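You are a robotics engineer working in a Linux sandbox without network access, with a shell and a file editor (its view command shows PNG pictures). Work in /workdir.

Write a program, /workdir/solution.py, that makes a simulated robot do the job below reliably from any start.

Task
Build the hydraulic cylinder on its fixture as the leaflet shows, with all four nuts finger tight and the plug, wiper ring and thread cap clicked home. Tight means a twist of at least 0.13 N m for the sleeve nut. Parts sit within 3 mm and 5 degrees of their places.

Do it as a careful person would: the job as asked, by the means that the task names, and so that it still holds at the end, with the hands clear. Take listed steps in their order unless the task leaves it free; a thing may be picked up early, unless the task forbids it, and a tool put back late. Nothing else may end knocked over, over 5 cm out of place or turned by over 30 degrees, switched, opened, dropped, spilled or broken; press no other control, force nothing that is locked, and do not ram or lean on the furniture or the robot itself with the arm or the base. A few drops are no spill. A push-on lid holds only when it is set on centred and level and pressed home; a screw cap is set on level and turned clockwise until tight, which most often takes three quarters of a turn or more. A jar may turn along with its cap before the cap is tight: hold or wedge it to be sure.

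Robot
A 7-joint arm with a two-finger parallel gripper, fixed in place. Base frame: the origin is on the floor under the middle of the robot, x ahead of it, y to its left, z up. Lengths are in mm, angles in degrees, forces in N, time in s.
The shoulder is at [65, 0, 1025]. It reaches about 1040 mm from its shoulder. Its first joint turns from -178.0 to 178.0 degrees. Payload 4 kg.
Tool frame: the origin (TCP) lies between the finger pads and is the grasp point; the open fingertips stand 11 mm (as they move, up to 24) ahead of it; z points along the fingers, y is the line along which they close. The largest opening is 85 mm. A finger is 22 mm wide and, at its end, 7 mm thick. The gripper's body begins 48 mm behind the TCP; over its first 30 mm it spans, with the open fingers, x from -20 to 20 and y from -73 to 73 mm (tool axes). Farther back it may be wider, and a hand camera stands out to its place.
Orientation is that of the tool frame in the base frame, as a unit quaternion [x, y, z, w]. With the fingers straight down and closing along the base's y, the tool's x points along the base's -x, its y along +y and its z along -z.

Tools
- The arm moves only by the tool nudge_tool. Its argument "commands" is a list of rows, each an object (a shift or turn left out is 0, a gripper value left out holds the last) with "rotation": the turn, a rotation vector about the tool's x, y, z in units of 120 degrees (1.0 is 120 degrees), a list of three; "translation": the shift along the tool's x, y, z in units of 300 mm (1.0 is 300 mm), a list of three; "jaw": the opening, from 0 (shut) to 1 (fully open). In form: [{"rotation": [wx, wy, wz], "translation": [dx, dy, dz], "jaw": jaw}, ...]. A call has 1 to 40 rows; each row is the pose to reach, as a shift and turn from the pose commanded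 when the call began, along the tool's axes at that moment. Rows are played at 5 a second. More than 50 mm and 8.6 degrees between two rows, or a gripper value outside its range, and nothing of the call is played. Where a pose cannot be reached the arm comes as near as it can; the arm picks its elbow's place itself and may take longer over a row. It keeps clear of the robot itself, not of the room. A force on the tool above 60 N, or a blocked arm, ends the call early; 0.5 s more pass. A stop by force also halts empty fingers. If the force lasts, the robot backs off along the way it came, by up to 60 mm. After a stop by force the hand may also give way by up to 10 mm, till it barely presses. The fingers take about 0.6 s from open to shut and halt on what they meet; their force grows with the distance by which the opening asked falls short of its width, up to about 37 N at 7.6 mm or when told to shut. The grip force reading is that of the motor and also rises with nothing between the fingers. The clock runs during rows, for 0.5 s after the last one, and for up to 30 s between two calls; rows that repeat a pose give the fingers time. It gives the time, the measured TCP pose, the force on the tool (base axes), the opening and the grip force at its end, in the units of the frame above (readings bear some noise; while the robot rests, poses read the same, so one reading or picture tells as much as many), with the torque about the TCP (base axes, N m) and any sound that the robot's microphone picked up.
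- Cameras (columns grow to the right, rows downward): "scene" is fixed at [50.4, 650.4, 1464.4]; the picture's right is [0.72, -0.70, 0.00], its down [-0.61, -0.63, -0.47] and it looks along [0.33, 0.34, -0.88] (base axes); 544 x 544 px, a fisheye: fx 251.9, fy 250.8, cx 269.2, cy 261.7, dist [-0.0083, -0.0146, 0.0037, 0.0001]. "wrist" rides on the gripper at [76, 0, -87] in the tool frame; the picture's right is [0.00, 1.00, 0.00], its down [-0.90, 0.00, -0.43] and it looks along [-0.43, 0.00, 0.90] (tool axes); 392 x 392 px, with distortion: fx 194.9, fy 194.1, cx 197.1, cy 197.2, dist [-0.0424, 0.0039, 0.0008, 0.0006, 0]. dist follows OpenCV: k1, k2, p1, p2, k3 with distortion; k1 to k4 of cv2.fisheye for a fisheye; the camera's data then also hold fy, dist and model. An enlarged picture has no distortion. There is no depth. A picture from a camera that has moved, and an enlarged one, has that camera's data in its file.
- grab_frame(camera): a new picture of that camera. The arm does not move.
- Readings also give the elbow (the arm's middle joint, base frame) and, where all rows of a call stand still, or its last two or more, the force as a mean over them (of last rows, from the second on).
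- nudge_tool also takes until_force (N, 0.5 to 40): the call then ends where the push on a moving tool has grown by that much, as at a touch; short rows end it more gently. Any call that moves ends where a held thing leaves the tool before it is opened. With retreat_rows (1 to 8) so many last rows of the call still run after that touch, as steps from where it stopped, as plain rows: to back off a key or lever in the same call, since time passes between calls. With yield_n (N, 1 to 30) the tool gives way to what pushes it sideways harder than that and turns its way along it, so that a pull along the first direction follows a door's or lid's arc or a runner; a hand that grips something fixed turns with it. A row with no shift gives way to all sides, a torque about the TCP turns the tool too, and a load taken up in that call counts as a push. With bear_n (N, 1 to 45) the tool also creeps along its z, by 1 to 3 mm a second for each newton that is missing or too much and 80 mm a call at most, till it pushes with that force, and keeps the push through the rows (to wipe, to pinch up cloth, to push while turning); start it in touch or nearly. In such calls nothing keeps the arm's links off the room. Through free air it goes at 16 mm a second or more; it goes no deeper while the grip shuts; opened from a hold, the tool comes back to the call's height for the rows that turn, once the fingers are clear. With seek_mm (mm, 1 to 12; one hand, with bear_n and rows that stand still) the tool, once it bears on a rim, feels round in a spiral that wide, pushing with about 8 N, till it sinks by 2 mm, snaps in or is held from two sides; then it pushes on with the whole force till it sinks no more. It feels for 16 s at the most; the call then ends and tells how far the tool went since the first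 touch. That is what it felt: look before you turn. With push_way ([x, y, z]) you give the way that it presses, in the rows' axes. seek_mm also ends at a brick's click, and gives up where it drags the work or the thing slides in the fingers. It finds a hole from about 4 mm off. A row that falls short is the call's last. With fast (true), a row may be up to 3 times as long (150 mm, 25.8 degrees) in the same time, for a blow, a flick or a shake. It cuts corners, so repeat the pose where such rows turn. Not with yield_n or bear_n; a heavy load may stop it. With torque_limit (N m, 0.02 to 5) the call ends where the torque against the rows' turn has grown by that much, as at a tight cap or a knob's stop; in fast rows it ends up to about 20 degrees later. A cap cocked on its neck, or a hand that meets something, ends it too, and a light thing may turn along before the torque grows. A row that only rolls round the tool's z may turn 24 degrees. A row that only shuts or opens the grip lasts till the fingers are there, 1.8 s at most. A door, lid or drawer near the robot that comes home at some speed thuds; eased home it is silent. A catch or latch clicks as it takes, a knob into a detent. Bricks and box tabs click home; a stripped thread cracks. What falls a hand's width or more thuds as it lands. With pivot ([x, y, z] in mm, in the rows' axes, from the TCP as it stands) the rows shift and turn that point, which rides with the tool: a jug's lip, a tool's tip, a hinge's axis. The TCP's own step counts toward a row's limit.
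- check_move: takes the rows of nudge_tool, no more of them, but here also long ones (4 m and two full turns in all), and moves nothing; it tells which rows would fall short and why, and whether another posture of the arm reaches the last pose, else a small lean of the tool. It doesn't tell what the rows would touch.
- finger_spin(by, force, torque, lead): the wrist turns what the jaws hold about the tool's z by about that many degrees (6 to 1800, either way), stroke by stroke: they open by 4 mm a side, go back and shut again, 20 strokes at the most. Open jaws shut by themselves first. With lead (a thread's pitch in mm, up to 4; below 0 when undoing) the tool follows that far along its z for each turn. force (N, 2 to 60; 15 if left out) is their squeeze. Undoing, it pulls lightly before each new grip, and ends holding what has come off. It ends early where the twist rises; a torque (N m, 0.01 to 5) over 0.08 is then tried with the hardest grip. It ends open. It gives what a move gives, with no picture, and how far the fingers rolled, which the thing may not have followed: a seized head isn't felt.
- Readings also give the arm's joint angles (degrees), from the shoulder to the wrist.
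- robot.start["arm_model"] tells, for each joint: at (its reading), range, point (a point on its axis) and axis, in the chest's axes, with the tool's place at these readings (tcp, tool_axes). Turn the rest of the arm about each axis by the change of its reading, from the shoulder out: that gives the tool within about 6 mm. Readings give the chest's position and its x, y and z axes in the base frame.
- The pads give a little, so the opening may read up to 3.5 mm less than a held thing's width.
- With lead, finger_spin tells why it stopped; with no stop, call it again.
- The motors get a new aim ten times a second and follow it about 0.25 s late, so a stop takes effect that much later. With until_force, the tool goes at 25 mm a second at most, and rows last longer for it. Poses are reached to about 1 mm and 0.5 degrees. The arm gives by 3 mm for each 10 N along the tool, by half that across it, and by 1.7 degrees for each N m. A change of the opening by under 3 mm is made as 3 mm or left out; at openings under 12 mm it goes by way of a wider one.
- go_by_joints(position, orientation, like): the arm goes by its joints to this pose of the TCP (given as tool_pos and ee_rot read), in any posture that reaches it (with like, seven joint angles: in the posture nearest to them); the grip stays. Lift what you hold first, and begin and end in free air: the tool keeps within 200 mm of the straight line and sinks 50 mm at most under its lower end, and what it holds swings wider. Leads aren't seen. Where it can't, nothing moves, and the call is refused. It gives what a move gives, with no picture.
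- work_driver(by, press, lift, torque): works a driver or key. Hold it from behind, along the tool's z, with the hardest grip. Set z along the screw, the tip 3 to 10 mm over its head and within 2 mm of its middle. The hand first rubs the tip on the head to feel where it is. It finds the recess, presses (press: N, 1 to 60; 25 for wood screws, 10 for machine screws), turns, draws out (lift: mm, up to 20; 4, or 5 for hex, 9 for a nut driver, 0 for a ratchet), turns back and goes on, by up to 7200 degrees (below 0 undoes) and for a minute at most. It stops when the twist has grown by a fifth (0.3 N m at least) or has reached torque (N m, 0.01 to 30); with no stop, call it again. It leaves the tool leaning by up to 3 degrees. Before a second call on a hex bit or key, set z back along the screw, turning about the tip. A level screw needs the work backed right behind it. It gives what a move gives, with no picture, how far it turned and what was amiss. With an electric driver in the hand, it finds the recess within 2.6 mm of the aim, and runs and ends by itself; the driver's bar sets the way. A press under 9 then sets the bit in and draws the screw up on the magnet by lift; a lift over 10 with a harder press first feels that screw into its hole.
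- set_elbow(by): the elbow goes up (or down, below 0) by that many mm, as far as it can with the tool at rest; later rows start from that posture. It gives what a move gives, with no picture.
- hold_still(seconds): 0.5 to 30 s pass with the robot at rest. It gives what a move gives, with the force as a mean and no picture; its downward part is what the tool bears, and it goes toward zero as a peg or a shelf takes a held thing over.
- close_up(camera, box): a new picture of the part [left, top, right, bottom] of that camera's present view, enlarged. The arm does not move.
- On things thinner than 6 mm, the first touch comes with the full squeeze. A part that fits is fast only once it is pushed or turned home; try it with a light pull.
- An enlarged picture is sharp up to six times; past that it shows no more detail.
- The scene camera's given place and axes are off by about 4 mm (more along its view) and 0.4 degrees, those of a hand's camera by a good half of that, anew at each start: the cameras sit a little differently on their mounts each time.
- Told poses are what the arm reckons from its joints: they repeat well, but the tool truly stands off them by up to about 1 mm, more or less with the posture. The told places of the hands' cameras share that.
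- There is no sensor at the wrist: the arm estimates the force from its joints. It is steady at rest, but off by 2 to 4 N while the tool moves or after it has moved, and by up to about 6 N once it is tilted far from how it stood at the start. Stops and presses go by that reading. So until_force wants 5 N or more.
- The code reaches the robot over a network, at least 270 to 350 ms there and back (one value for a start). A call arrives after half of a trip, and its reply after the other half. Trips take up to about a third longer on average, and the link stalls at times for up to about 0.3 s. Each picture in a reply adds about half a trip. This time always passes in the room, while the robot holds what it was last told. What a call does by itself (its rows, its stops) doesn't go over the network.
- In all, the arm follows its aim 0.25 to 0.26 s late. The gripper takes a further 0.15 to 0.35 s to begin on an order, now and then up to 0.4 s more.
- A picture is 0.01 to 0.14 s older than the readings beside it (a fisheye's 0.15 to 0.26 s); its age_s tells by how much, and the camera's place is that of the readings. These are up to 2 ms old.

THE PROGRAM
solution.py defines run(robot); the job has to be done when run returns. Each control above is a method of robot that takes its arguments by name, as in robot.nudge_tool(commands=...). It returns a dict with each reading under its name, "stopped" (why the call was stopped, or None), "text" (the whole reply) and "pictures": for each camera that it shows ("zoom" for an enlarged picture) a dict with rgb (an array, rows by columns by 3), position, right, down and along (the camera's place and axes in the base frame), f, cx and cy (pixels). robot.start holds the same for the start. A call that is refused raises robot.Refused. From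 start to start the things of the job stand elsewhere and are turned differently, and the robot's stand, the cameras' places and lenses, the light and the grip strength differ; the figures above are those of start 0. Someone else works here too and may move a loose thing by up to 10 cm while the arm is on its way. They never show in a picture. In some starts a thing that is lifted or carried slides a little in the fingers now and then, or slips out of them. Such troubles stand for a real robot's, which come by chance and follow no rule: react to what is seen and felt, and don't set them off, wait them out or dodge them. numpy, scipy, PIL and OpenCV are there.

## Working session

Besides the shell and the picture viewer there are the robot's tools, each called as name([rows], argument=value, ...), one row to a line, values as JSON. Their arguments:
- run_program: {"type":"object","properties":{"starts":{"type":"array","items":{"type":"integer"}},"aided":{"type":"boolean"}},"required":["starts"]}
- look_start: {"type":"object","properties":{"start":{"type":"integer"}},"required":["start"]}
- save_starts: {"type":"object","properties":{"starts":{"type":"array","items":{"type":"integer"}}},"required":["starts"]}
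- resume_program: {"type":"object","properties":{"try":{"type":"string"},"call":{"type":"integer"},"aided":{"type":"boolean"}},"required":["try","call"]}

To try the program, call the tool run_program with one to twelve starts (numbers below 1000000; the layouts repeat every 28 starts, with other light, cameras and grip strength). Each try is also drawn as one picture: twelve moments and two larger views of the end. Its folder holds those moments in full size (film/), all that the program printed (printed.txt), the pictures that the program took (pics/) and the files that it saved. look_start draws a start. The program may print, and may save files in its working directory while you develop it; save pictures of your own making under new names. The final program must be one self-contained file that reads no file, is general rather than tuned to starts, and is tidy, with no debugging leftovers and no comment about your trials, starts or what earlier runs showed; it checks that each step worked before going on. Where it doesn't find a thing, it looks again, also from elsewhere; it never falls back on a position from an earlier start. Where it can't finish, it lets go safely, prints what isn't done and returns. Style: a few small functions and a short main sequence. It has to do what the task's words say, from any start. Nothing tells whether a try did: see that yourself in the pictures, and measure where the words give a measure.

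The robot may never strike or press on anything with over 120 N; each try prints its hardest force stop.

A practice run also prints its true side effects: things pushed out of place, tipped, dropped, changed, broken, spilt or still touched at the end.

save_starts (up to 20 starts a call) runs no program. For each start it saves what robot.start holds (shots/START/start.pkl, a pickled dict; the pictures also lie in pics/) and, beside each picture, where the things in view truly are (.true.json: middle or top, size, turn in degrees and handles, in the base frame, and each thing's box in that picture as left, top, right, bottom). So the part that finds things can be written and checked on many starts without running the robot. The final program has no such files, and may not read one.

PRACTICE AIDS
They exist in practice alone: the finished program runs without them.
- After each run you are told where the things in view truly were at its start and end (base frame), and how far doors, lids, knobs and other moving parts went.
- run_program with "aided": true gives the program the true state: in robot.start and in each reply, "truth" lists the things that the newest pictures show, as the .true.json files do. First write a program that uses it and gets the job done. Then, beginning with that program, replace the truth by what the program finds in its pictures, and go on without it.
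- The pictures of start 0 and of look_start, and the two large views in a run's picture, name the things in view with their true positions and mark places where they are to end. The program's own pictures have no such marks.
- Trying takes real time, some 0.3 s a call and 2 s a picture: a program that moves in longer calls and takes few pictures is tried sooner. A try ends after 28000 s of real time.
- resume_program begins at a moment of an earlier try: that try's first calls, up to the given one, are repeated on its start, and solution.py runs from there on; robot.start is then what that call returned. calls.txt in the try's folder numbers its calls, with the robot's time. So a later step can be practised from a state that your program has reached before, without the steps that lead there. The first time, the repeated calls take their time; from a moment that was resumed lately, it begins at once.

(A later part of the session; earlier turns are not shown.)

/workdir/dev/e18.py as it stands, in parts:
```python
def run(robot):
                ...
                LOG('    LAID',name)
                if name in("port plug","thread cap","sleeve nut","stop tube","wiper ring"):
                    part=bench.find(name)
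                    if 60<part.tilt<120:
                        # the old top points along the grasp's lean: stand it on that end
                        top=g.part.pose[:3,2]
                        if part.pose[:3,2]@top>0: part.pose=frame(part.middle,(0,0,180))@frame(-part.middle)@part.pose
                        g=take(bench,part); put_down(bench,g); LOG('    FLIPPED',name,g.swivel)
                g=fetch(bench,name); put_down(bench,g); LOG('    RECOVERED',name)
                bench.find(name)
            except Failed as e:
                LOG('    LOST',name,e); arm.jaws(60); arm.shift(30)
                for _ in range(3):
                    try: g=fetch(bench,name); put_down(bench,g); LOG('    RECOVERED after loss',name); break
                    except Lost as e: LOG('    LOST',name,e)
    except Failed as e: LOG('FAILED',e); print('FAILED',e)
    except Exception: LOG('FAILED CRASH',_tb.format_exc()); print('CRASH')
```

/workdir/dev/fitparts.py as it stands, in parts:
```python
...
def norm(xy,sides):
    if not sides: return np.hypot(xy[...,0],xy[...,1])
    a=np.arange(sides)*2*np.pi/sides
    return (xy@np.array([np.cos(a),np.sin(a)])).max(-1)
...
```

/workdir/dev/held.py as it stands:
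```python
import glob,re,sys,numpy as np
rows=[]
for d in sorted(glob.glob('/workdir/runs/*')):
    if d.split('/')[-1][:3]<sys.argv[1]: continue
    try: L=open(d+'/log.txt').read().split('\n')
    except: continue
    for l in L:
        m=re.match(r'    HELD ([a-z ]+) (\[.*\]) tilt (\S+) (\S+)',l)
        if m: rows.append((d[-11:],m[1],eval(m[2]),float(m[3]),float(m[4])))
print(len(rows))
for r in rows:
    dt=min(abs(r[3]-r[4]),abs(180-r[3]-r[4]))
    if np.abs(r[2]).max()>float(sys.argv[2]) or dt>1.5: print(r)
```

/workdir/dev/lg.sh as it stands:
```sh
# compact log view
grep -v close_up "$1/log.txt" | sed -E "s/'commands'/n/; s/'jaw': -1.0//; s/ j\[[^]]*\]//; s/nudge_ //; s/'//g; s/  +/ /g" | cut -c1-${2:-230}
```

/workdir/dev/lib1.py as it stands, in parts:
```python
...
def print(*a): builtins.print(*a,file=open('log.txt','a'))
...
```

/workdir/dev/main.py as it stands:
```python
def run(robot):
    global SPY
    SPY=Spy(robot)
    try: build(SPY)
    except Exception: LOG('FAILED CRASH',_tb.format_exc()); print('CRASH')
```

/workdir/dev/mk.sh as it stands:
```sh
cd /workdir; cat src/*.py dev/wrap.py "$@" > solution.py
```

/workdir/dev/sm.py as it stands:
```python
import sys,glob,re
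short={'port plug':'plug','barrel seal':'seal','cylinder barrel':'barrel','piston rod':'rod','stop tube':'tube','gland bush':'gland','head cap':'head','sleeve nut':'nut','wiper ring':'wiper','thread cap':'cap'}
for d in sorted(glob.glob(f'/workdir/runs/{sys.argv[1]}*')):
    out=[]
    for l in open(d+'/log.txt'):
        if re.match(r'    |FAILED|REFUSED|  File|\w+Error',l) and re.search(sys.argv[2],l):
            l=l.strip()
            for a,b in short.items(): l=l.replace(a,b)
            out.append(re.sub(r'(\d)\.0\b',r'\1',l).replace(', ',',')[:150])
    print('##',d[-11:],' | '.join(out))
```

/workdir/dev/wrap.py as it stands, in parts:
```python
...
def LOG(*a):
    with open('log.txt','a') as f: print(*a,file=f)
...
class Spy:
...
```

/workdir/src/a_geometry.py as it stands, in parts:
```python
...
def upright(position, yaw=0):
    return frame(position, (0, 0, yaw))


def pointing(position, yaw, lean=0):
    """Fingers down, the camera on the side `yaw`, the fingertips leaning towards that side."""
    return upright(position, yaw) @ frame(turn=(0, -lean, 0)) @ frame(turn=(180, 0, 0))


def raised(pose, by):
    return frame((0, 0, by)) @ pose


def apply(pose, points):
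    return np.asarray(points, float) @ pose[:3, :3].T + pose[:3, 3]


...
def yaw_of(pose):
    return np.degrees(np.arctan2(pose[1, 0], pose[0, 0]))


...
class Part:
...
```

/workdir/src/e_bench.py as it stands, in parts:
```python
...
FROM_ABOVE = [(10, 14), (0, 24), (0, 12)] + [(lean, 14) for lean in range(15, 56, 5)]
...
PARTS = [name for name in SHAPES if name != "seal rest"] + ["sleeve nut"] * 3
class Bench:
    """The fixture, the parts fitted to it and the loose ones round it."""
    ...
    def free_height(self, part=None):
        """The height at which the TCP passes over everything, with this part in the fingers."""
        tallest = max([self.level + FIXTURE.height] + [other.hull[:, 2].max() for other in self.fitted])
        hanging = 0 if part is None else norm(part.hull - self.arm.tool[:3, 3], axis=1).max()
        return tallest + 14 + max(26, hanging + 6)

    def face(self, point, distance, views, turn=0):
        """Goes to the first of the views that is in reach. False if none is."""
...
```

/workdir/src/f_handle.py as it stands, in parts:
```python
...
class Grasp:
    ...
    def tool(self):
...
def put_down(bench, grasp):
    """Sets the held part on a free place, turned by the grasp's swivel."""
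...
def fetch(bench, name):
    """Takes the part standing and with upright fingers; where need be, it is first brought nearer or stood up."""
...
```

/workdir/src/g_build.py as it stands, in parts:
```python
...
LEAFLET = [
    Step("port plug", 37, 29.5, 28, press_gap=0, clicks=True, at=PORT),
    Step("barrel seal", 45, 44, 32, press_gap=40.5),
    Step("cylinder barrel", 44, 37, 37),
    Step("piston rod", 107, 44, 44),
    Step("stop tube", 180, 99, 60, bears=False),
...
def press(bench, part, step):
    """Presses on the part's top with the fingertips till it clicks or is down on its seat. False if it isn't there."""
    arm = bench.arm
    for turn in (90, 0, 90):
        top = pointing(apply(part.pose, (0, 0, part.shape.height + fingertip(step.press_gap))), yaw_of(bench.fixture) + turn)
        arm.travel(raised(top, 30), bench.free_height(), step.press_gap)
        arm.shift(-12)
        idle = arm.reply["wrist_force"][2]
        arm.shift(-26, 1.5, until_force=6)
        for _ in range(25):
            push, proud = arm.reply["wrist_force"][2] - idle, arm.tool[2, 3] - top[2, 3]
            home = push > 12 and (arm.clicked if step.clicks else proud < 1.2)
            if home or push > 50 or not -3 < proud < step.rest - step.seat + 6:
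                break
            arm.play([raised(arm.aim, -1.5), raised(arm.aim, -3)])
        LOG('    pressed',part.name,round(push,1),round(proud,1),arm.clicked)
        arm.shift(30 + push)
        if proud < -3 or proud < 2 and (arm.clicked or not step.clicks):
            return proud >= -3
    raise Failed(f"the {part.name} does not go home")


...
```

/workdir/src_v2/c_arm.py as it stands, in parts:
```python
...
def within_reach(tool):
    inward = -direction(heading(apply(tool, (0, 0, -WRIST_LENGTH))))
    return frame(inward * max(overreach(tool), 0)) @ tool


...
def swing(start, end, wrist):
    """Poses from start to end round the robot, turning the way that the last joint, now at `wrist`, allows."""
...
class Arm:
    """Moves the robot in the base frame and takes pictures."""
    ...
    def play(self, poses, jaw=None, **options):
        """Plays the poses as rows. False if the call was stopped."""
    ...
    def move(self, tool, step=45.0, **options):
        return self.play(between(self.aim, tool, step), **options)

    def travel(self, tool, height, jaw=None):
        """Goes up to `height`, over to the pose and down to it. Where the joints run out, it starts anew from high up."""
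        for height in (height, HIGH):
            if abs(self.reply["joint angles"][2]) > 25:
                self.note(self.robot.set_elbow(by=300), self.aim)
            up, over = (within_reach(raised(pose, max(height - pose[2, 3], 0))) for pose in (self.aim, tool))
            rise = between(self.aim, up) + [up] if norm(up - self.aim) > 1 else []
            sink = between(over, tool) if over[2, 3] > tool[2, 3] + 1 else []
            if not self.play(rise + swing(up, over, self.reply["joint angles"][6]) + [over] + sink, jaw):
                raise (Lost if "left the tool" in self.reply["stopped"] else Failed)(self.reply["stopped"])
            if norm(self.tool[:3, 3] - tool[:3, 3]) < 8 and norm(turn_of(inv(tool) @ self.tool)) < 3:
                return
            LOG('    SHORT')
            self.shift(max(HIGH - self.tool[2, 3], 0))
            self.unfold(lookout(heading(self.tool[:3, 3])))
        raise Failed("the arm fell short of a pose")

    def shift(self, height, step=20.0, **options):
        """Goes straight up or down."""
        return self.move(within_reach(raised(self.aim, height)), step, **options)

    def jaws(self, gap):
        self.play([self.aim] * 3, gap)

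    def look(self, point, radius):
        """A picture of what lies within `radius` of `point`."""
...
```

run_program(starts=[65,66,67,68], aided=true)

```text
start 65: the program ran to its end; ended at 1442 s after 432 calls; force stops 0; side effects: none; picture: runs/030_start65/film.png
truly, at the start (base frame, mm): barrel seal middle [186.0, 560.0, 754.0], turned -67.0 degrees; cylinder barrel middle [61.0, 562.0, 775.0], turned -77.0 degrees; piston rod middle [317.0, 329.0, 808.0], turned 114.0 degrees; stop tube middle [408.0, 542.0, 751.0], turned 80.0 degrees; gland bush middle [297.0, 684.0, 749.0], turned -1.0 degrees; head cap middle [531.0, 143.0, 754.0], turned -39.0 degrees; sleeve nut middle [275.0, 374.0, 750.0], turned 116.0 degrees; sleeve nut middle [361.0, 194.0, 750.0], turned -104.0 degrees; sleeve nut middle [223.0, 357.0, 750.0], turned -89.0 degrees; sleeve nut middle [429.0, 259.0, 750.0], turned -102.0 degrees; wiper ring middle [580.0, 419.0, 745.0], turned -94.0 degrees; port plug middle [580.0, 273.0, 750.0], turned -51.0 degrees; thread cap middle [507.0, 346.0, 749.0], turned 0.0 degrees; seal rest middle [186.0, 560.0, 746.0], turned -67.0 degrees
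truly, at the end (base frame, mm): piston rod middle [354.0, 439.0, 852.0], turned 105.0 degrees; head cap middle [354.0, 439.0, 870.0], turned -45.0 degrees; sleeve nut middle [353.0, 396.0, 882.0], turned -68.0 degrees; sleeve nut middle [311.0, 439.0, 882.0], turned 143.0 degrees; sleeve nut middle [353.0, 481.0, 882.0], turned 59.0 degrees; sleeve nut middle [396.0, 439.0, 882.0], turned 73.0 degrees; wiper ring middle [354.0, 439.0, 889.0], turned -48.0 degrees; port plug middle [411.0, 381.0, 779.0], turned -36.0 degrees; thread cap middle [354.0, 439.0, 916.0], turned 0.0 degrees; seal rest middle [186.0, 561.0, 746.0], turned -67.0 degrees; cylinder leaflet middle [568.0, 706.0, 873.0], turned -38.0 degrees
the cylinder barrel is not where it was; trying again
The cylinder is built.

start 66: the program ran to its end; ended at 1445 s after 418 calls; force stops 0; side effects: none; picture: runs/030_start66/film.png
truly, at the start (base frame, mm): barrel seal middle [136.0, 588.0, 754.0], turned -59.0 degrees; cylinder barrel middle [-17.0, 569.0, 775.0], turned 156.0 degrees; piston rod middle [253.0, 771.0, 808.0], turned -31.0 degrees; stop tube middle [190.0, 379.0, 751.0], turned 131.0 degrees; gland bush middle [119.0, 753.0, 749.0], turned 30.0 degrees; head cap middle [381.0, 231.0, 754.0], turned -129.0 degrees; sleeve nut middle [201.0, 322.0, 750.0], turned 42.0 degrees; sleeve nut middle [151.0, 484.0, 750.0], turned -127.0 degrees; sleeve nut middle [509.0, 363.0, 750.0], turned 119.0 degrees; sleeve nut middle [522.0, 208.0, 750.0], turned 102.0 degrees; wiper ring middle [423.0, 345.0, 745.0], turned -91.0 degrees; port plug middle [449.0, 442.0, 750.0], turned -64.0 degrees; thread cap middle [259.0, 366.0, 749.0], turned -175.0 degrees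; seal rest middle [136.0, 588.0, 746.0], turned -59.0 degrees
truly, at the end (base frame, mm): cylinder barrel middle [283.0, 510.0, 812.0], turned 114.0 degrees; piston rod middle [283.0, 510.0, 852.0], turned -49.0 degrees; head cap middle [283.0, 510.0, 870.0], turned -135.0 degrees; sleeve nut middle [283.0, 552.0, 882.0], turned -123.0 degrees; sleeve nut middle [325.0, 509.0, 882.0], turned 16.0 degrees; sleeve nut middle [283.0, 467.0, 882.0], turned -4.0 degrees; sleeve nut middle [240.0, 509.0, 882.0], turned 24.0 degrees; wiper ring middle [283.0, 510.0, 889.0], turned -90.0 degrees; port plug middle [341.0, 451.0, 779.0], turned -64.0 degrees; thread cap middle [283.0, 510.0, 916.0], turned -152.0 degrees; seal rest middle [136.0, 588.0, 746.0], turned -59.0 degrees; cylinder leaflet middle [535.0, 653.0, 873.0], turned -48.0 degrees
the cylinder barrel is not where it was; trying again
The cylinder is built.

start 67: the program ran to its end; ended at 1470 s after 451 calls; force stops 0; side effects: none; picture: runs/030_start67/film.png
truly, at the start (base frame, mm): barrel seal middle [241.0, 399.0, 754.0], turned -55.0 degrees; cylinder barrel middle [599.0, 273.0, 775.0], turned -57.0 degrees; piston rod middle [499.0, 565.0, 808.0], turned 55.0 degrees; stop tube middle [310.0, 309.0, 751.0], turned 112.0 degrees; gland bush middle [309.0, 559.0, 749.0], turned 77.0 degrees; head cap middle [574.0, 467.0, 754.0], turned -67.0 degrees; sleeve nut middle [609.0, 88.0, 750.0], turned 140.0 degrees; sleeve nut middle [676.0, 136.0, 750.0], turned -123.0 degrees; sleeve nut middle [652.0, 412.0, 750.0], turned 127.0 degrees; sleeve nut middle [634.0, 177.0, 750.0], turned 140.0 degrees; wiper ring middle [767.0, 223.0, 745.0], turned -6.0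 degrees; port plug middle [550.0, 202.0, 750.0], turned -5.0 degrees
truly, at the end (base frame, mm): cylinder barrel middle [459.0, 403.0, 812.0], turned -46.0 degrees; piston rod middle [460.0, 403.0, 852.0], turned 46.0 degrees; head cap middle [460.0, 403.0, 870.0], turned -46.0 degrees; sleeve nut middle [460.0, 361.0, 882.0], turned 52.0 degrees; sleeve nut middle [460.0, 445.0, 882.0], turned 119.0 degrees; sleeve nut middle [502.0, 403.0, 882.0], turned -45.0 degrees; sleeve nut middle [417.0, 403.0, 882.0], turned 82.0 degrees; wiper ring middle [460.0, 403.0, 889.0], turned 29.0 degrees; port plug middle [518.0, 345.0, 779.0], turned 26.0 degrees; thread cap middle [460.0, 403.0, 916.0], turned 169.0 degrees; seal rest middle [241.0, 399.0, 746.0], turned -55.0 degrees; cylinder leaflet middle [619.0, 700.0, 873.0], turned -46.0 degrees
The cylinder is built.

start 68: the program ran to its end; ended at 1490 s after 422 calls; force stops 0; side effects: none; picture: runs/030_start68/film.png
truly, at the start (base frame, mm): barrel seal middle [265.0, 548.0, 754.0], turned -35.0 degrees; cylinder barrel middle [71.0, 603.0, 775.0], turned 163.0 degrees; piston rod middle [198.0, 588.0, 808.0], turned -73.0 degrees; stop tube middle [363.0, 596.0, 751.0], turned 140.0 degrees; gland bush middle [309.0, 671.0, 749.0], turned 15.0 degrees; head cap middle [419.0, 224.0, 754.0], turned -141.0 degrees; sleeve nut middle [479.0, 302.0, 750.0], turned 80.0 degrees; sleeve nut middle [446.0, 132.0, 750.0], turned 94.0 degrees; wiper ring middle [554.0, 362.0, 745.0], turned 84.0 degrees; port plug middle [629.0, 304.0, 750.0], turned 89.0 degrees; thread cap middle [558.0, 283.0, 749.0], turned -110.0 degrees
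truly, at the end (base frame, mm): piston rod middle [354.0, 439.0, 852.0], turned -103.0 degrees; head cap middle [354.0, 439.0, 870.0], turned -135.0 degrees; sleeve nut middle [396.0, 438.0, 882.0], turned -105.0 degrees; sleeve nut middle [311.0, 438.0, 882.0], turned 143.0 degrees; sleeve nut middle [354.0, 481.0, 882.0], turned 3.0 degrees; sleeve nut middle [354.0, 396.0, 882.0], turned 46.0 degrees; wiper ring middle [354.0, 439.0, 889.0], turned 98.0 degrees; port plug middle [412.0, 380.0, 779.0], turned 105.0 degrees; thread cap middle [354.0, 439.0, 916.0], turned -89.0 degrees; seal rest middle [265.0, 548.0, 746.0], turned -35.0 degrees; cylinder leaflet middle [582.0, 641.0, 873.0], turned -45.0 degrees
The cylinder is built.
```

```bash
cd /workdir; python3 dev/sm.py 030 'tight|pressed|sought|SHORT|LOST' | sed 's/pressed //g; s/tight //g' | cut -c1-700; python3 dev/held.py 030 1.9; grep -h "slid" runs/030*/log.txt | awk '{print $(NF-1)"/"$NF}' | sort -n | awk 'NR<=3||NR>44' | tr '\n' ' '; grep -h "^    locate" runs/030*/log.txt | awk '{print $NF}' | sort -n | head -8 | tr '\n' ' '; grep -c set_el runs/030*/log.txt
```

```text
## 030_start65 sought plug [81.9,-0.4,29.1] | plug 30.8 -0.3 True | seal 15 0.2 False | LOST the barrel is not where it was | gland 13.8 0.4 False | True 326 0.25 | True 178 0.25 | True 268 0.25 | True 265 0.25 | True 2 0.25 | True 11 0.25 | True 1 0.25 | True 2 0.25 | wiper 21.3 0.2 True | cap 27.2 -0.4 True
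## 030_start66 plug 14 0.1 True | seal 14.5 0.8 False | LOST the barrel is not where it was | gland 20.9 0.4 False | True 316 0.25 | True 160 0.21 | True 275 0.25 | True 254 0.25 | True 0 0.25 | True 22 0.25 | True 2 0.25 | True 2 0.25 | wiper 16.7 0.3 True | cap 12.3 -0.2 True
## 030_start67 plug 21 -0.2 True | seal 52.9 6.3 False | seal 19.7 0.5 False | gland 15.9 0.2 False | True 292 0.25 | True 181 0.25 | True 260 0.25 | True 264 0.25 | True 0 0.25 | True 21 0.25 | True 2 0.25 | True 2 0.25 | wiper 20.2 -0.3 True | cap 18.6 -0.6 True
## 030_start68 plug 26.2 -0.3 True | seal 13.4 -0.4 False | gland 17.2 0.1 False | True 300 0.25 | True 180 0.25 | True 269 0.25 | True 265 0.25 | True 0 0.25 | True 21 0.25 | True 2 0.25 | True 2 0.25 | wiper 27.1 -0.3 True | cap 24.4 -0.7 True
53
('030_start65', 'barrel seal', [-2.2, 0.3, 0.3], 3.0, 0.0)
('030_start66', 'sleeve nut', [0.7, -0.6, -2.0], 0.0, 0.0)
-1.0/0.61 -0.9/0.57 -0.7/0.45 0.7/0.92 0.8/0.67 0.8/0.81 1.1/0.73 1.1/0.79 1.5/0.58 1.8/0.62 1.8/0.73 2.1/0.79 226,/284]} 228,/294]} 237,/273]} 238,/268]} 238,/270]} 238,/271]} 238,/271]} 238,/271]} 238,/272]} 238,/273]} 238,/273]} 239,/270]} 239,/270]} 239,/270]} 239,/271]} 239,/272]} 240,/266]} 240,/266]} 240,/267]} 240,/267]} 240,/267]} 240,/268]} 240,/270]} 241,/270]} 241,/275]} 241,/278]} 242,/275]} 242,/276]} 242,/276]} 242,/276]} 242,/279]} 244,/276]} 245,/276]} 247,/274]} 248,/281]} 256,/289]} 257,/289]} 258,/286]} 260,/295]} 275,/300]} 276,/301]} 277,/297]} 280,/307]} 284,/288]} 285,/287]} 299,/328]} 301,/327]} 302,/317]} 302,/326]} 304,/318]} 305,/315]} 306,/335]} 308,/324]} 0.52 0.53 0.56 0.59 0.59 0.59 0.6 0.61 runs/030_start65/log.txt:10
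runs/030_start66/log.txt:5
runs/030_start67/log.txt:9
runs/030_start68/log.txt:8
```

View /workdir/runs/030_start67/film.png

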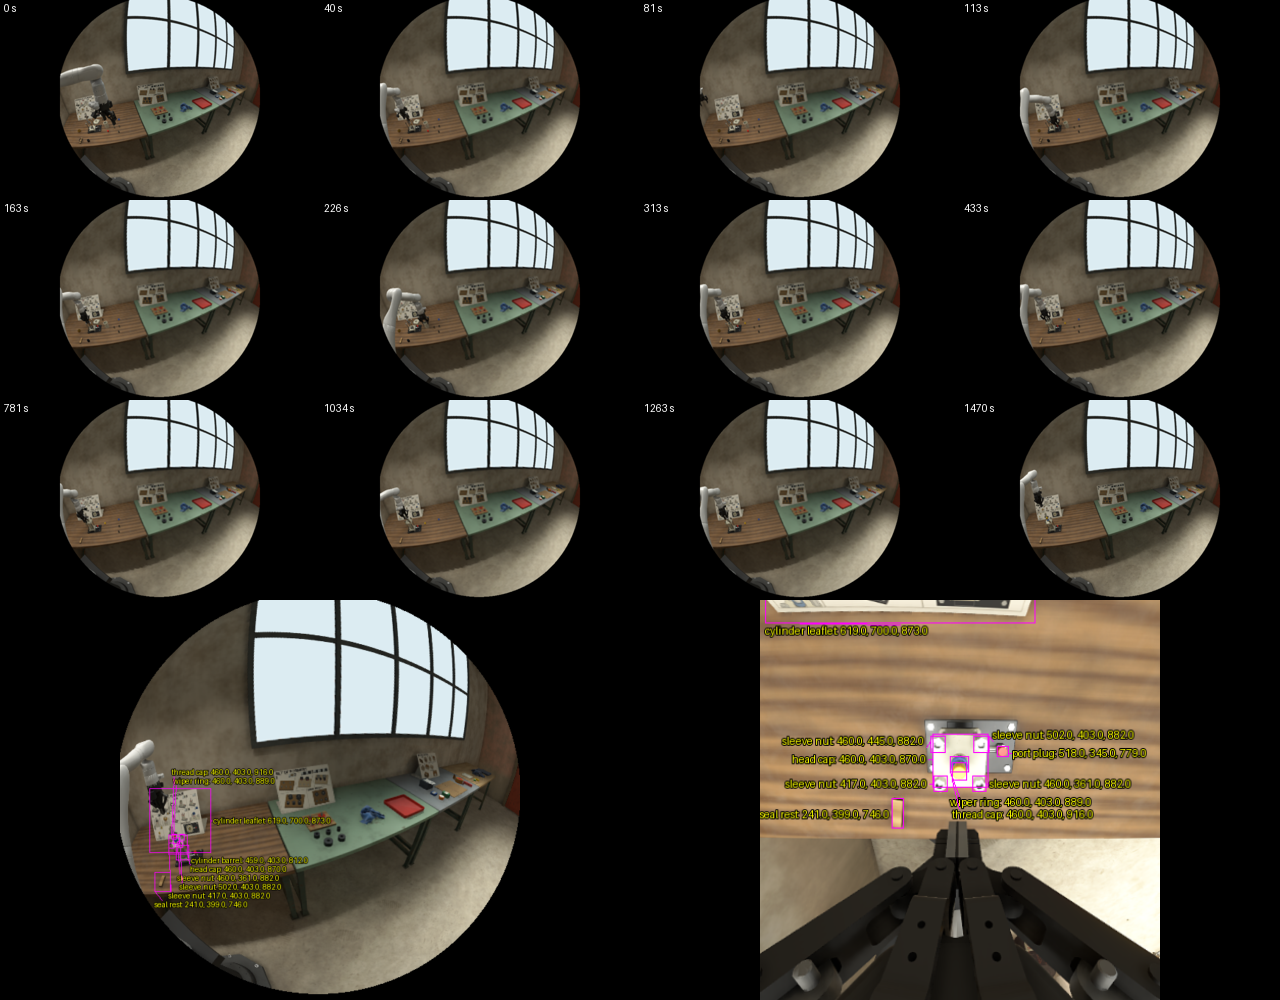

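```bash
cd /workdir; sh dev/lg.sh runs/030_start67 300 | awk '/lowered barrel seal/{f=1} f&&/press/{print} /TRUE barrel seal/{exit}' | sed -E 's/^([0-9]+) [0-9.]+ ([a-z]+)[a-z_<]* \{[^}]*\} /\1 \2 /' | cut -c1-130 | head -34; grep -h "barrel seal" runs/030_start67/log.txt | cut -c1-120
```

```text
83 travel p[459.7, 403.2, 828.4] yaw45.0 z[-0. 0.1] F[0.3, -0.8, 0.1] T[-0.07, -0.03, -0.01] g40.3/0.1 
84 move p[459.3, 403.8, 817.0] yaw45.0 z[-0. 0.1] F[0.6, -1.2, 0.7] T[0.1, 0.09, 0.08] g40.3/0.1 
85 move p[459.0, 402.9, 808.3] yaw45.0 z[-0.1 -0. ] F[-0.1, -0.4, 1.1] T[0.01, -0.1, 0.08] g40.3/0.0 stopped in row 10: the force 
86 press p[459.0, 402.9, 808.2] yaw45.0 z[-0. 0.1] F[-1.0, -1.3, 5.2] T[-0.05, -0.04, 0.08] g40.3/0.3 
87 press p[459.0, 402.8, 808.0] yaw45.0 z[0. 0.] F[-2.3, -2.9, 10.2] T[-0.1, -0.02, 0.07] g40.7/0.8 
88 press p[459.2, 402.8, 807.8] yaw44.9 z[ 0. -0.1] F[-3.5, -3.8, 14.8] T[-0.22, -0.03, 0.01] g41.0/3.2 
89 press p[459.3, 402.8, 807.7] yaw44.9 z[ 0.2 -0.2] F[-4.7, -4.6, 18.2] T[-0.28, -0.05, 0.01] g41.4/4.6 
90 press p[459.4, 402.7, 807.5] yaw44.9 z[ 0.2 -0.2] F[-5.9, -6.0, 23.2] T[-0.33, 0.01, 0.02] g42.2/6.5 
91 press p[459.5, 402.6, 807.3] yaw44.9 z[ 0.2 -0.2] F[-7.3, -7.3, 27.8] T[-0.39, 0.01, 0.02] g42.6/8.7 
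92 press p[459.4, 403.1, 807.0] yaw44.8 z[ 0.5 -0.7] F[-8.7, -10.0, 32.3] T[-0.48, 0.12, 0.16] g42.6/9.8 
93 press p[459.6, 402.9, 806.8] yaw44.7 z[ 0.6 -0.5] F[-9.4, -9.8, 35.3] T[-0.55, 0.15, 0.08] g42.9/11.8 
94 press p[462.2, 401.0, 805.4] yaw44.5 z[ 0.4 -0.3] F[-8.0, -13.7, 39.5] T[-0.34, 0.29, -0.07] g43.3/15.4 
95 press p[462.4, 400.9, 805.2] yaw44.6 z[ 0.4 -0.1] F[-9.0, -15.0, 43.9] T[-0.29, 0.43, -0.02] g43.7/17.2 
96 press p[462.6, 400.8, 805.1] yaw44.7 z[0.2 0.1] F[-10.5, -16.4, 48.9] T[-0.26, 0.52, 0.0] g44.1/18.2 
97 press p[462.7, 400.6, 805.0] yaw44.7 z[0.1 0.1] F[-11.6, -17.8, 53.6] T[-0.24, 0.65, -0.04] g44.1/18.8 
 pressed barrel seal 52.9 6.3 False
98 move p[459.3, 403.2, 834.9] yaw44.8 z[0.1 0.1] F[-0.3, -0.9, 0.7] T[0.26, 0.16, -0.08] g30.8/0.1 stopped in row 4: the held thi
99 travel p[459.2, 403.1, 828.2] yaw-45.0 z[-0.1 -0.1] F[-0.3, -1.6, -0.7] T[0.21, -0.05, 0.02] g40.3/0.0 
100 move p[459.4, 404.4, 817.2] yaw-45.0 z[-0.1 -0.1] F[-1.7, -0.6, 0.8] T[0.07, -0.21, 0.01] g40.3/0.1 
101 move p[458.9, 403.9, 808.1] yaw-45.0 z[-0.2 -0.2] F[0.7, -0.7, 1.3] T[0.21, 0.02, 0.14] g40.3/0.5 stopped in row 10: the force
102 press p[459.0, 404.0, 808.1] yaw-45.0 z[-0.1 -0.1] F[-0.1, -1.5, 5.1] T[0.1, 0.08, 0.14] g40.7/1.0 
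103 press p[459.0, 403.8, 805.9] yaw-45.0 z[-0.2 -0.2] F[-0.1, -2.2, 7.7] T[-0.16, 0.24, 0.15] g40.7/2.4 
104 press p[458.9, 403.6, 803.4] yaw-45.0 z[-0.2 -0.2] F[-0.3, -3.2, 7.2] T[0.22, 0.29, 0.16] g40.7/2.2 
105 press p[458.9, 403.7, 803.0] yaw-45.0 z[-0. -0.1] F[-1.8, -4.3, 11.9] T[0.2, 0.27, 0.18] g41.0/3.4 
106 press p[459.3, 403.8, 802.2] yaw-44.9 z[ 0. -0.] F[-2.7, -5.4, 15.8] T[0.19, 0.33, 0.14] g41.4/5.2 
107 press p[459.4, 403.9, 802.0] yaw-44.9 z[-0.1 -0.1] F[-3.8, -6.4, 20.1] T[0.14, 0.38, 0.12] g42.2/6.9 
108 press p[459.5, 403.8, 799.2] yaw-45.0 z[-0. -0.1] F[-3.9, -6.2, 20.5] T[0.08, 0.2, 0.07] g42.2/6.7 
 pressed barrel seal 19.7 0.5 False
109 move p[459.1, 404.0, 829.9] yaw-45.0 z[ 0. -0.] F[-0.3, -1.0, -0.2] T[-0.05, 0.01, -0.03] g40.3/0.0 stopped in row 3: the held
    measured barrel seal [(0, 0.35), (0, 0.77)] true (0, [-0.1, -0.8, -0.3]) at [-151.0, -158.0, 15.0]
    plan barrel seal 0 turn 11 lean 0 0 w 7.6 0 r 437 3.6
    sight barrel seal [0.1, -0.0, 0.0] 0.8
    refit barrel seal [0.3, -0.21, -0.03] 0.79
    HELD barrel seal [1.1, 0.0, -0.6] tilt 0 0 slid 0.8 0.81
    lowered barrel seal [-0.2, 0.1, 43.2]
    pressed barrel seal 52.9 6.3 False
    pressed barrel seal 19.7 0.5 False
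    TRUE barrel seal [0.6, 0.7, 33.3] tilt 0
```

```bash
cd /workdir; export OMP_NUM_THREADS=1 OPENBLAS_NUM_THREADS=1; python3 - <<'EOF'
s=open('src/g_build.py').read()
s=s.replace('''    """Presses on the part's top with the fingertips till it clicks or is down on its seat. False if it isn't there."""
    arm = bench.arm
    for turn in (90, 0, 90):
''','''    """Presses on the part's top with the fingertips till it clicks or is down on its seat. False if it isn't there.

    A ring may sit askew, so the hand is turned by a right angle before it presses harder.
    """
    arm = bench.arm
    for turn, limit in ((90, 27), (0, 34), (90, 42), (0, 50), (90, 50)):
''')
s=s.replace("if home or push > 50 or","if home or push > limit or")
open('src/g_build.py','w').write(s)
EOF
cat > dev/e19.py <<'EOF'
def run(robot):
    global SPY
    SPY=Spy(robot)
    try:
        bench=Bench(Arm(SPY)); arm=bench.arm
        rng=np.random.default_rng(int(bench.fixture[0,3]*1000))
        for name in rng.choice(list(dict.fromkeys(PARTS)),4,replace=False):
            name=str(name)
            try:
                g=fetch(bench,name); step=[s for s in LEAFLET if s.name==name][0]
                goal=pointing(apply(bench.fixture,(*step.at,0)),yaw_of(bench.fixture)+90); h=bench.free_height(g.part)
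                goal[2,3]=h; up=within_reach(raised(arm.aim,h-arm.aim[2,3])); arm.move(up)
                path=swing(up,within_reach(goal),arm.reply['joint angles'][6]); k=int(rng.integers(0,len(path)))
                arm.play(path[:k]); arm.play((path[k:]+path[-1:]*3)[:3],jaw=g.opening+10); bench.held=None
                p=(arm.tool@g.held)[:3,3]; bench.loose.append(Part(name,upright((*p[:2],bench.level)),2))
                bench.face(apply(bench.fixture,(0,0,0))*.3+.7*np.array([*p[:2],bench.level]),470,FROM_ABOVE); arm.look(np.array([*p[:2],bench.level]),600)
                ts=[t for t in SPY._last if t['name']==name and all(norm(t['centre']-o.middle)>15 for o in bench.loose[:-1] if o.name==name)]
                LOG('    DROPPED',name,apply(inv(bench.fixture),p).round().tolist(),'->',[(apply(inv(bench.fixture),t['centre']).round().tolist(),t['tilt']) for t in ts])
                if name=='sleeve nut': others=[o for o in bench.loose[:-1] if o.name==name]
                for _ in range(5):
                    try: g=fetch(bench,name); put_down(bench,g); LOG('    RECOVERED',name); break
                    except Lost as e: LOG('    LOST',name,e); bench.held=None
            except Failed as e:
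                LOG('FAILED',name,e); bench.held=None; arm.jaws(85); arm.shift(30)
    except Exception: LOG('FAILED CRASH',_tb.format_exc()); print('CRASH')
EOF
sh dev/mk.sh dev/aid.py dev/e19.py; python3 -c "import solution"
```

```text
(no output)
```

run_program(starts=[69,70,71,72,73,74,75,76], aided=true)

```text
start 69: the program ran to its end; ended at 940 s after 318 calls; force stops 0; side effects: cy stop on the floor; cy piston was dropped, not set down; cy gland was dropped, not set down; cy stop was dropped, not set down; picture: runs/031_start69/film.png
truly, at the start (base frame, mm): barrel seal middle [199.0, 487.0, 754.0], turned -43.0 degrees; cylinder barrel middle [363.0, 779.0, 775.0], turned -81.0 degrees; piston rod middle [288.0, 401.0, 808.0], turned -140.0 degrees; stop tube middle [233.0, 628.0, 751.0], turned 179.0 degrees; gland bush middle [454.0, 591.0, 749.0], turned 40.0 degrees; head cap middle [515.0, 247.0, 754.0], turned 72.0 degrees; sleeve nut middle [560.0, 348.0, 750.0], turned -58.0 degrees; sleeve nut middle [401.0, 205.0, 750.0], turned 83.0 degrees; sleeve nut middle [609.0, 118.0, 750.0], turned 34.0 degrees; sleeve nut middle [608.0, 357.0, 750.0], turned 138.0 degrees; wiper ring middle [592.0, 182.0, 745.0], turned 21.0 degrees; port plug middle [658.0, 300.0, 750.0], turned -50.0 degrees; thread cap middle [652.0, 167.0, 749.0], turned -91.0 degrees
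truly, at the end (base frame, mm): barrel seal middle [199.0, 487.0, 754.0], turned -43.0 degrees; cylinder barrel middle [363.0, 779.0, 775.0], turned -81.0 degrees; piston rod middle [494.0, 508.0, 769.0], turned 112.0 degrees; gland bush middle [339.0, 566.0, 749.0], turned 177.0 degrees; head cap middle [515.0, 247.0, 754.0], turned 73.0 degrees; sleeve nut middle [567.0, 349.0, 750.0], turned -56.0 degrees; sleeve nut middle [401.0, 205.0, 750.0], turned 83.0 degrees; sleeve nut middle [276.0, 418.0, 749.0], turned -87.0 degrees; sleeve nut middle [608.0, 357.0, 750.0], turned 138.0 degrees; wiper ring middle [592.0, 182.0, 745.0], turned 21.0 degrees; port plug middle [658.0, 300.0, 750.0], turned -50.0 degrees; thread cap middle [652.0, 167.0, 749.0], turned -91.0 degrees; cylinder leaflet middle [722.0, 592.0, 873.0], turned -40.0 degrees

start 70: the program ran to its end; ended at 543 s after 253 calls; force stops 0; side effects: none; picture: runs/031_start70/film.png
truly, at the start (base frame, mm): barrel seal middle [301.0, 446.0, 754.0], turned -38.0 degrees; cylinder barrel middle [162.0, 702.0, 775.0], turned -17.0 degrees; piston rod middle [341.0, 697.0, 808.0], turned 10.0 degrees; stop tube middle [266.0, 846.0, 751.0], turned 167.0 degrees; gland bush middle [456.0, 695.0, 749.0], turned 31.0 degrees; head cap middle [709.0, 163.0, 754.0], turned 105.0 degrees; sleeve nut middle [540.0, 159.0, 750.0], turned -135.0 degrees; sleeve nut middle [611.0, 265.0, 750.0], turned -144.0 degrees; sleeve nut middle [568.0, 392.0, 750.0], turned 63.0 degrees; sleeve nut middle [472.0, 276.0, 750.0], turned 29.0 degrees; wiper ring middle [512.0, 534.0, 745.0], turned -4.0 degrees; port plug middle [678.0, 380.0, 750.0], turned 53.0 degrees; thread cap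 middle [383.0, 386.0, 749.0], turned 71.0 degrees; seal rest middle [301.0, 446.0, 746.0], turned -38.0 degrees
truly, at the end (base frame, mm): cylinder barrel middle [141.0, 917.0, 765.0], turned 35.0 degrees; piston rod middle [255.0, 596.0, 808.0], turned -145.0 degrees; stop tube middle [266.0, 846.0, 751.0], turned 167.0 degrees; gland bush middle [508.0, 340.0, 749.0], turned -167.0 degrees; head cap middle [657.0, 191.0, 754.0], turned 111.0 degrees; sleeve nut middle [540.0, 159.0, 750.0], turned -135.0 degrees; sleeve nut middle [611.0, 265.0, 750.0], turned -144.0 degrees; sleeve nut middle [546.0, 424.0, 750.0], turned 116.0 degrees; sleeve nut middle [472.0, 276.0, 750.0], turned 29.0 degrees; port plug middle [678.0, 380.0, 750.0], turned 53.0 degrees

start 71: the program ran to its end; ended at 892 s after 331 calls; force stops 0; side effects: cy piston was dropped, not set down; cy gland was dropped, not set down; picture: runs/031_start71/film.png
truly, at the start (base frame, mm): barrel seal middle [180.0, 618.0, 754.0], turned -62.0 degrees; cylinder barrel middle [480.0, 598.0, 775.0], turned 121.0 degrees; piston rod middle [130.0, 675.0, 808.0], turned 171.0 degrees; stop tube middle [394.0, 722.0, 751.0], turned 157.0 degrees; gland bush middle [269.0, 511.0, 749.0], turned 69.0 degrees; head cap middle [603.0, 390.0, 754.0], turned -69.0 degrees; sleeve nut middle [370.0, 306.0, 750.0], turned 78.0 degrees; sleeve nut middle [535.0, 518.0, 750.0], turned 11.0 degrees; sleeve nut middle [277.0, 589.0, 750.0], turned 2.0 degrees; sleeve nut middle [464.0, 355.0, 750.0], turned -177.0 degrees; wiper ring middle [557.0, 312.0, 745.0], turned 45.0 degrees; port plug middle [568.0, 243.0, 750.0], turned 55.0 degrees; thread cap middle [603.0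, 588.0, 749.0], turned -36.0 degrees
truly, at the end (base frame, mm): barrel seal middle [177.0, 580.0, 742.0], turned 63.0 degrees; cylinder barrel middle [530.0, 567.0, 775.0], turned 121.0 degrees; stop tube middle [394.0, 722.0, 751.0], turned 157.0 degrees; head cap middle [215.0, 470.0, 754.0], turned -120.0 degrees; sleeve nut middle [230.0, 569.0, 750.0], turned 50.0 degrees; wiper ring middle [557.0, 312.0, 745.0], turned 45.0 degrees; port plug middle [568.0, 243.0, 750.0], turned 55.0 degrees; thread cap middle [603.0, 588.0, 749.0], turned -36.0 degrees; cylinder leaflet middle [636.0, 741.0, 873.0], turned -42.0 degrees; seal rest middle [173.0, 618.0, 746.0], turned -69.0 degrees

start 72: the program ran to its end; ended at 871 s after 281 calls; force stops 0; side effects: none; picture: runs/031_start72/film.png
truly, at the start (base frame, mm): barrel seal middle [235.0, 539.0, 754.0], turned -81.0 degrees; cylinder barrel middle [229.0, 722.0, 775.0], turned -10.0 degrees; piston rod middle [177.0, 617.0, 808.0], turned 124.0 degrees; stop tube middle [99.0, 568.0, 751.0], turned -168.0 degrees; gland bush middle [154.0, 441.0, 749.0], turned -25.0 degrees; head cap middle [443.0, 628.0, 754.0], turned 135.0 degrees; sleeve nut middle [559.0, 259.0, 750.0], turned 115.0 degrees; sleeve nut middle [422.0, 268.0, 750.0], turned -29.0 degrees; sleeve nut middle [241.0, 437.0, 750.0], turned -18.0 degrees; sleeve nut middle [641.0, 326.0, 750.0], turned -159.0 degrees; wiper ring middle [337.0, 320.0, 745.0], turned -136.0 degrees; port plug middle [559.0, 493.0, 750.0], turned -165.0 degrees; thread cap middle [528.0, 291.0, 749.0], turned 149.0 degrees
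truly, at the end (base frame, mm): barrel seal middle [235.0, 539.0, 754.0], turned -81.0 degrees; cylinder barrel middle [336.0, 371.0, 775.0], turned -23.0 degrees; piston rod middle [349.0, 638.0, 754.0], turned 156.0 degrees; stop tube middle [99.0, 568.0, 751.0], turned -168.0 degrees; gland bush middle [154.0, 441.0, 749.0], turned -25.0 degrees; head cap middle [445.0, 627.0, 754.0], turned 135.0 degrees; sleeve nut middle [459.0, 442.0, 760.0], turned 82.0 degrees; sleeve nut middle [422.0, 268.0, 750.0], turned -29.0 degrees; sleeve nut middle [241.0, 437.0, 750.0], turned -18.0 degrees; thread cap middle [528.0, 291.0, 749.0], turned 149.0 degrees; seal rest middle [235.0, 539.0, 746.0], turned -81.0 degrees

start 73: the program ran to its end; ended at 611 s after 245 calls; force stops 0; side effects: none; picture: runs/031_start73/film.png
truly, at the start (base frame, mm): barrel seal middle [159.0, 496.0, 754.0], turned -39.0 degrees; cylinder barrel middle [-3.0, 594.0, 775.0], turned 19.0 degrees; piston rod middle [350.0, 566.0, 808.0], turned 97.0 degrees; stop tube middle [54.0, 692.0, 751.0], turned -75.0 degrees; gland bush middle [223.0, 688.0, 749.0], turned 15.0 degrees; head cap middle [583.0, 385.0, 754.0], turned -59.0 degrees; sleeve nut middle [285.0, 266.0, 750.0], turned -173.0 degrees; sleeve nut middle [420.0, 206.0, 750.0], turned 136.0 degrees; wiper ring middle [681.0, 335.0, 745.0], turned 173.0 degrees; thread cap middle [299.0, 324.0, 749.0], turned 62.0 degrees; seal rest middle [159.0, 496.0, 746.0], turned -39.0 degrees
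truly, at the end (base frame, mm): cylinder barrel middle [35.0, 588.0, 775.0], turned -92.0 degrees; piston rod middle [138.0, 608.0, 808.0], turned 30.0 degrees; gland bush middle [226.0, 691.0, 749.0], turned 15.0 degrees; head cap middle [566.0, 354.0, 754.0], turned -69.0 degrees; thread cap middle [247.0, 587.0, 749.0], turned 96.0 degrees; cylinder leaflet middle [560.0, 664.0, 873.0], turned -48.0 degrees

start 74: the program ran to its end; ended at 525 s after 245 calls; force stops 0; side effects: none; picture: runs/031_start74/film.png
truly, at the start (base frame, mm): barrel seal middle [274.0, 294.0, 754.0], turned -56.0 degrees; cylinder barrel middle [286.0, 606.0, 775.0], turned 49.0 degrees; piston rod middle [414.0, 504.0, 808.0], turned 97.0 degrees; stop tube middle [504.0, 435.0, 751.0], turned 14.0 degrees; gland bush middle [140.0, 562.0, 749.0], turned -75.0 degrees; head cap middle [622.0, 218.0, 754.0], turned 74.0 degrees; sleeve nut middle [402.0, 250.0, 750.0], turned 62.0 degrees; sleeve nut middle [814.0, 302.0, 750.0], turned -138.0 degrees; sleeve nut middle [534.0, 253.0, 750.0], turned -87.0 degrees; sleeve nut middle [596.0, 390.0, 750.0], turned -5.0 degrees; port plug middle [517.0, 161.0, 750.0], turned -180.0 degrees; thread cap middle [502.0, 120.0, 749.0], turned -140.0 degrees; seal rest middle [274.0, 294.0, 746.0], turned -56.0 degrees
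truly, at the end (base frame, mm): barrel seal middle [377.0, 375.0, 770.0], turned -117.0 degrees; cylinder barrel middle [286.0, 606.0, 775.0], turned 49.0 degrees; piston rod middle [414.0, 504.0, 808.0], turned 97.0 degrees; gland bush middle [170.0, 540.0, 749.0], turned -74.0 degrees; head cap middle [622.0, 218.0, 754.0], turned 74.0 degrees; sleeve nut middle [534.0, 253.0, 750.0], turned -87.0 degrees; wiper ring middle [446.0, 177.0, 745.0], turned -114.0 degrees; port plug middle [255.0, 453.0, 750.0], turned 11.0 degrees; cylinder leaflet middle [586.0, 691.0, 873.0], turned -42.0 degrees

start 75: the program ran to its end; ended at 855 s after 345 calls; force stops 0; side effects: cy gland on the floor; cy piston was dropped, not set down; cy gland was dropped, not set down; cy head was dropped, not set down; picture: runs/031_start75/film.png
truly, at the start (base frame, mm): barrel seal middle [237.0, 474.0, 754.0], turned -13.0 degrees; cylinder barrel middle [331.0, 279.0, 775.0], turned 96.0 degrees; piston rod middle [352.0, 634.0, 808.0], turned 96.0 degrees; stop tube middle [148.0, 611.0, 751.0], turned -74.0 degrees; gland bush middle [187.0, 346.0, 749.0], turned -79.0 degrees; head cap middle [542.0, 371.0, 754.0], turned -37.0 degrees; sleeve nut middle [335.0, 556.0, 750.0], turned 63.0 degrees; sleeve nut middle [606.0, 144.0, 750.0], turned 88.0 degrees; sleeve nut middle [247.0, 311.0, 750.0], turned 168.0 degrees; sleeve nut middle [502.0, 163.0, 750.0], turned -139.0 degrees; wiper ring middle [449.0, 303.0, 745.0], turned 68.0 degrees; port plug middle [491.0, 240.0, 750.0], turned -65.0 degrees; thread cap middle [587.0, 286.0, 749.0], turned -179.0 degrees
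truly, at the end (base frame, mm): barrel seal middle [237.0, 474.0, 754.0], turned -13.0 degrees; cylinder barrel middle [331.0, 279.0, 775.0], turned 96.0 degrees; piston rod middle [524.0, 354.0, 808.0], turned -170.0 degrees; stop tube middle [148.0, 611.0, 751.0], turned -74.0 degrees; head cap middle [733.0, 470.0, 754.0], turned -74.0 degrees; sleeve nut middle [338.0, 551.0, 750.0], turned 63.0 degrees; sleeve nut middle [606.0, 144.0, 750.0], turned 88.0 degrees; sleeve nut middle [247.0, 311.0, 750.0], turned 168.0 degrees; sleeve nut middle [502.0, 163.0, 750.0], turned -139.0 degrees; wiper ring middle [248.0, 588.0, 745.0], turned 19.0 degrees; port plug middle [491.0, 240.0, 750.0], turned -65.0 degrees; thread cap middle [587.0, 286.0, 749.0], turned -179.0 degrees; seal rest middle [237.0, 474.0, 746.0], turned -13.0 degrees; cylinder leaflet middle [503.0, 746.0, 873.0], turned -47.0 degrees

start 76: the program ran to its end; ended at 735 s after 313 calls; force stops 0; side effects: none; picture: runs/031_start76/film.png
truly, at the start (base frame, mm): barrel seal middle [241.0, 522.0, 754.0], turned -23.0 degrees; cylinder barrel middle [498.0, 514.0, 775.0], turned -154.0 degrees; piston rod middle [156.0, 608.0, 808.0], turned -120.0 degrees; stop tube middle [325.0, 376.0, 751.0], turned 176.0 degrees; gland bush middle [386.0, 636.0, 749.0], turned -12.0 degrees; head cap middle [584.0, 377.0, 754.0], turned 144.0 degrees; sleeve nut middle [672.0, 212.0, 750.0], turned 139.0 degrees; sleeve nut middle [487.0, 280.0, 750.0], turned 55.0 degrees; sleeve nut middle [439.0, 551.0, 750.0], turned 22.0 degrees; sleeve nut middle [520.0, 300.0, 750.0], turned -159.0 degrees; wiper ring middle [601.0, 56.0, 745.0], turned -46.0 degrees; port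 plug middle [552.0, 215.0, 750.0], turned 3.0 degrees; thread cap middle [569.0, 281.0, 749.0], turned -125.0 degrees
truly, at the end (base frame, mm): barrel seal middle [241.0, 522.0, 754.0], turned -23.0 degrees; cylinder barrel middle [595.0, 142.0, 775.0], turned -144.0 degrees; piston rod middle [156.0, 608.0, 808.0], turned -120.0 degrees; stop tube middle [325.0, 376.0, 751.0], turned 176.0 degrees; gland bush middle [386.0, 636.0, 749.0], turned -12.0 degrees; head cap middle [609.0, 381.0, 754.0], turned -120.0 degrees; sleeve nut middle [487.0, 280.0, 750.0], turned 55.0 degrees; sleeve nut middle [636.0, 227.0, 750.0], turned -159.0 degrees; wiper ring middle [339.0, 566.0, 745.0], turned 15.0 degrees; port plug middle [552.0, 215.0, 750.0], turned 3.0 degrees; thread cap middle [570.0, 281.0, 749.0], turned -124.0 degrees; cylinder leaflet middle [745.0, 603.0, 873.0], turned -43.0 degrees
```

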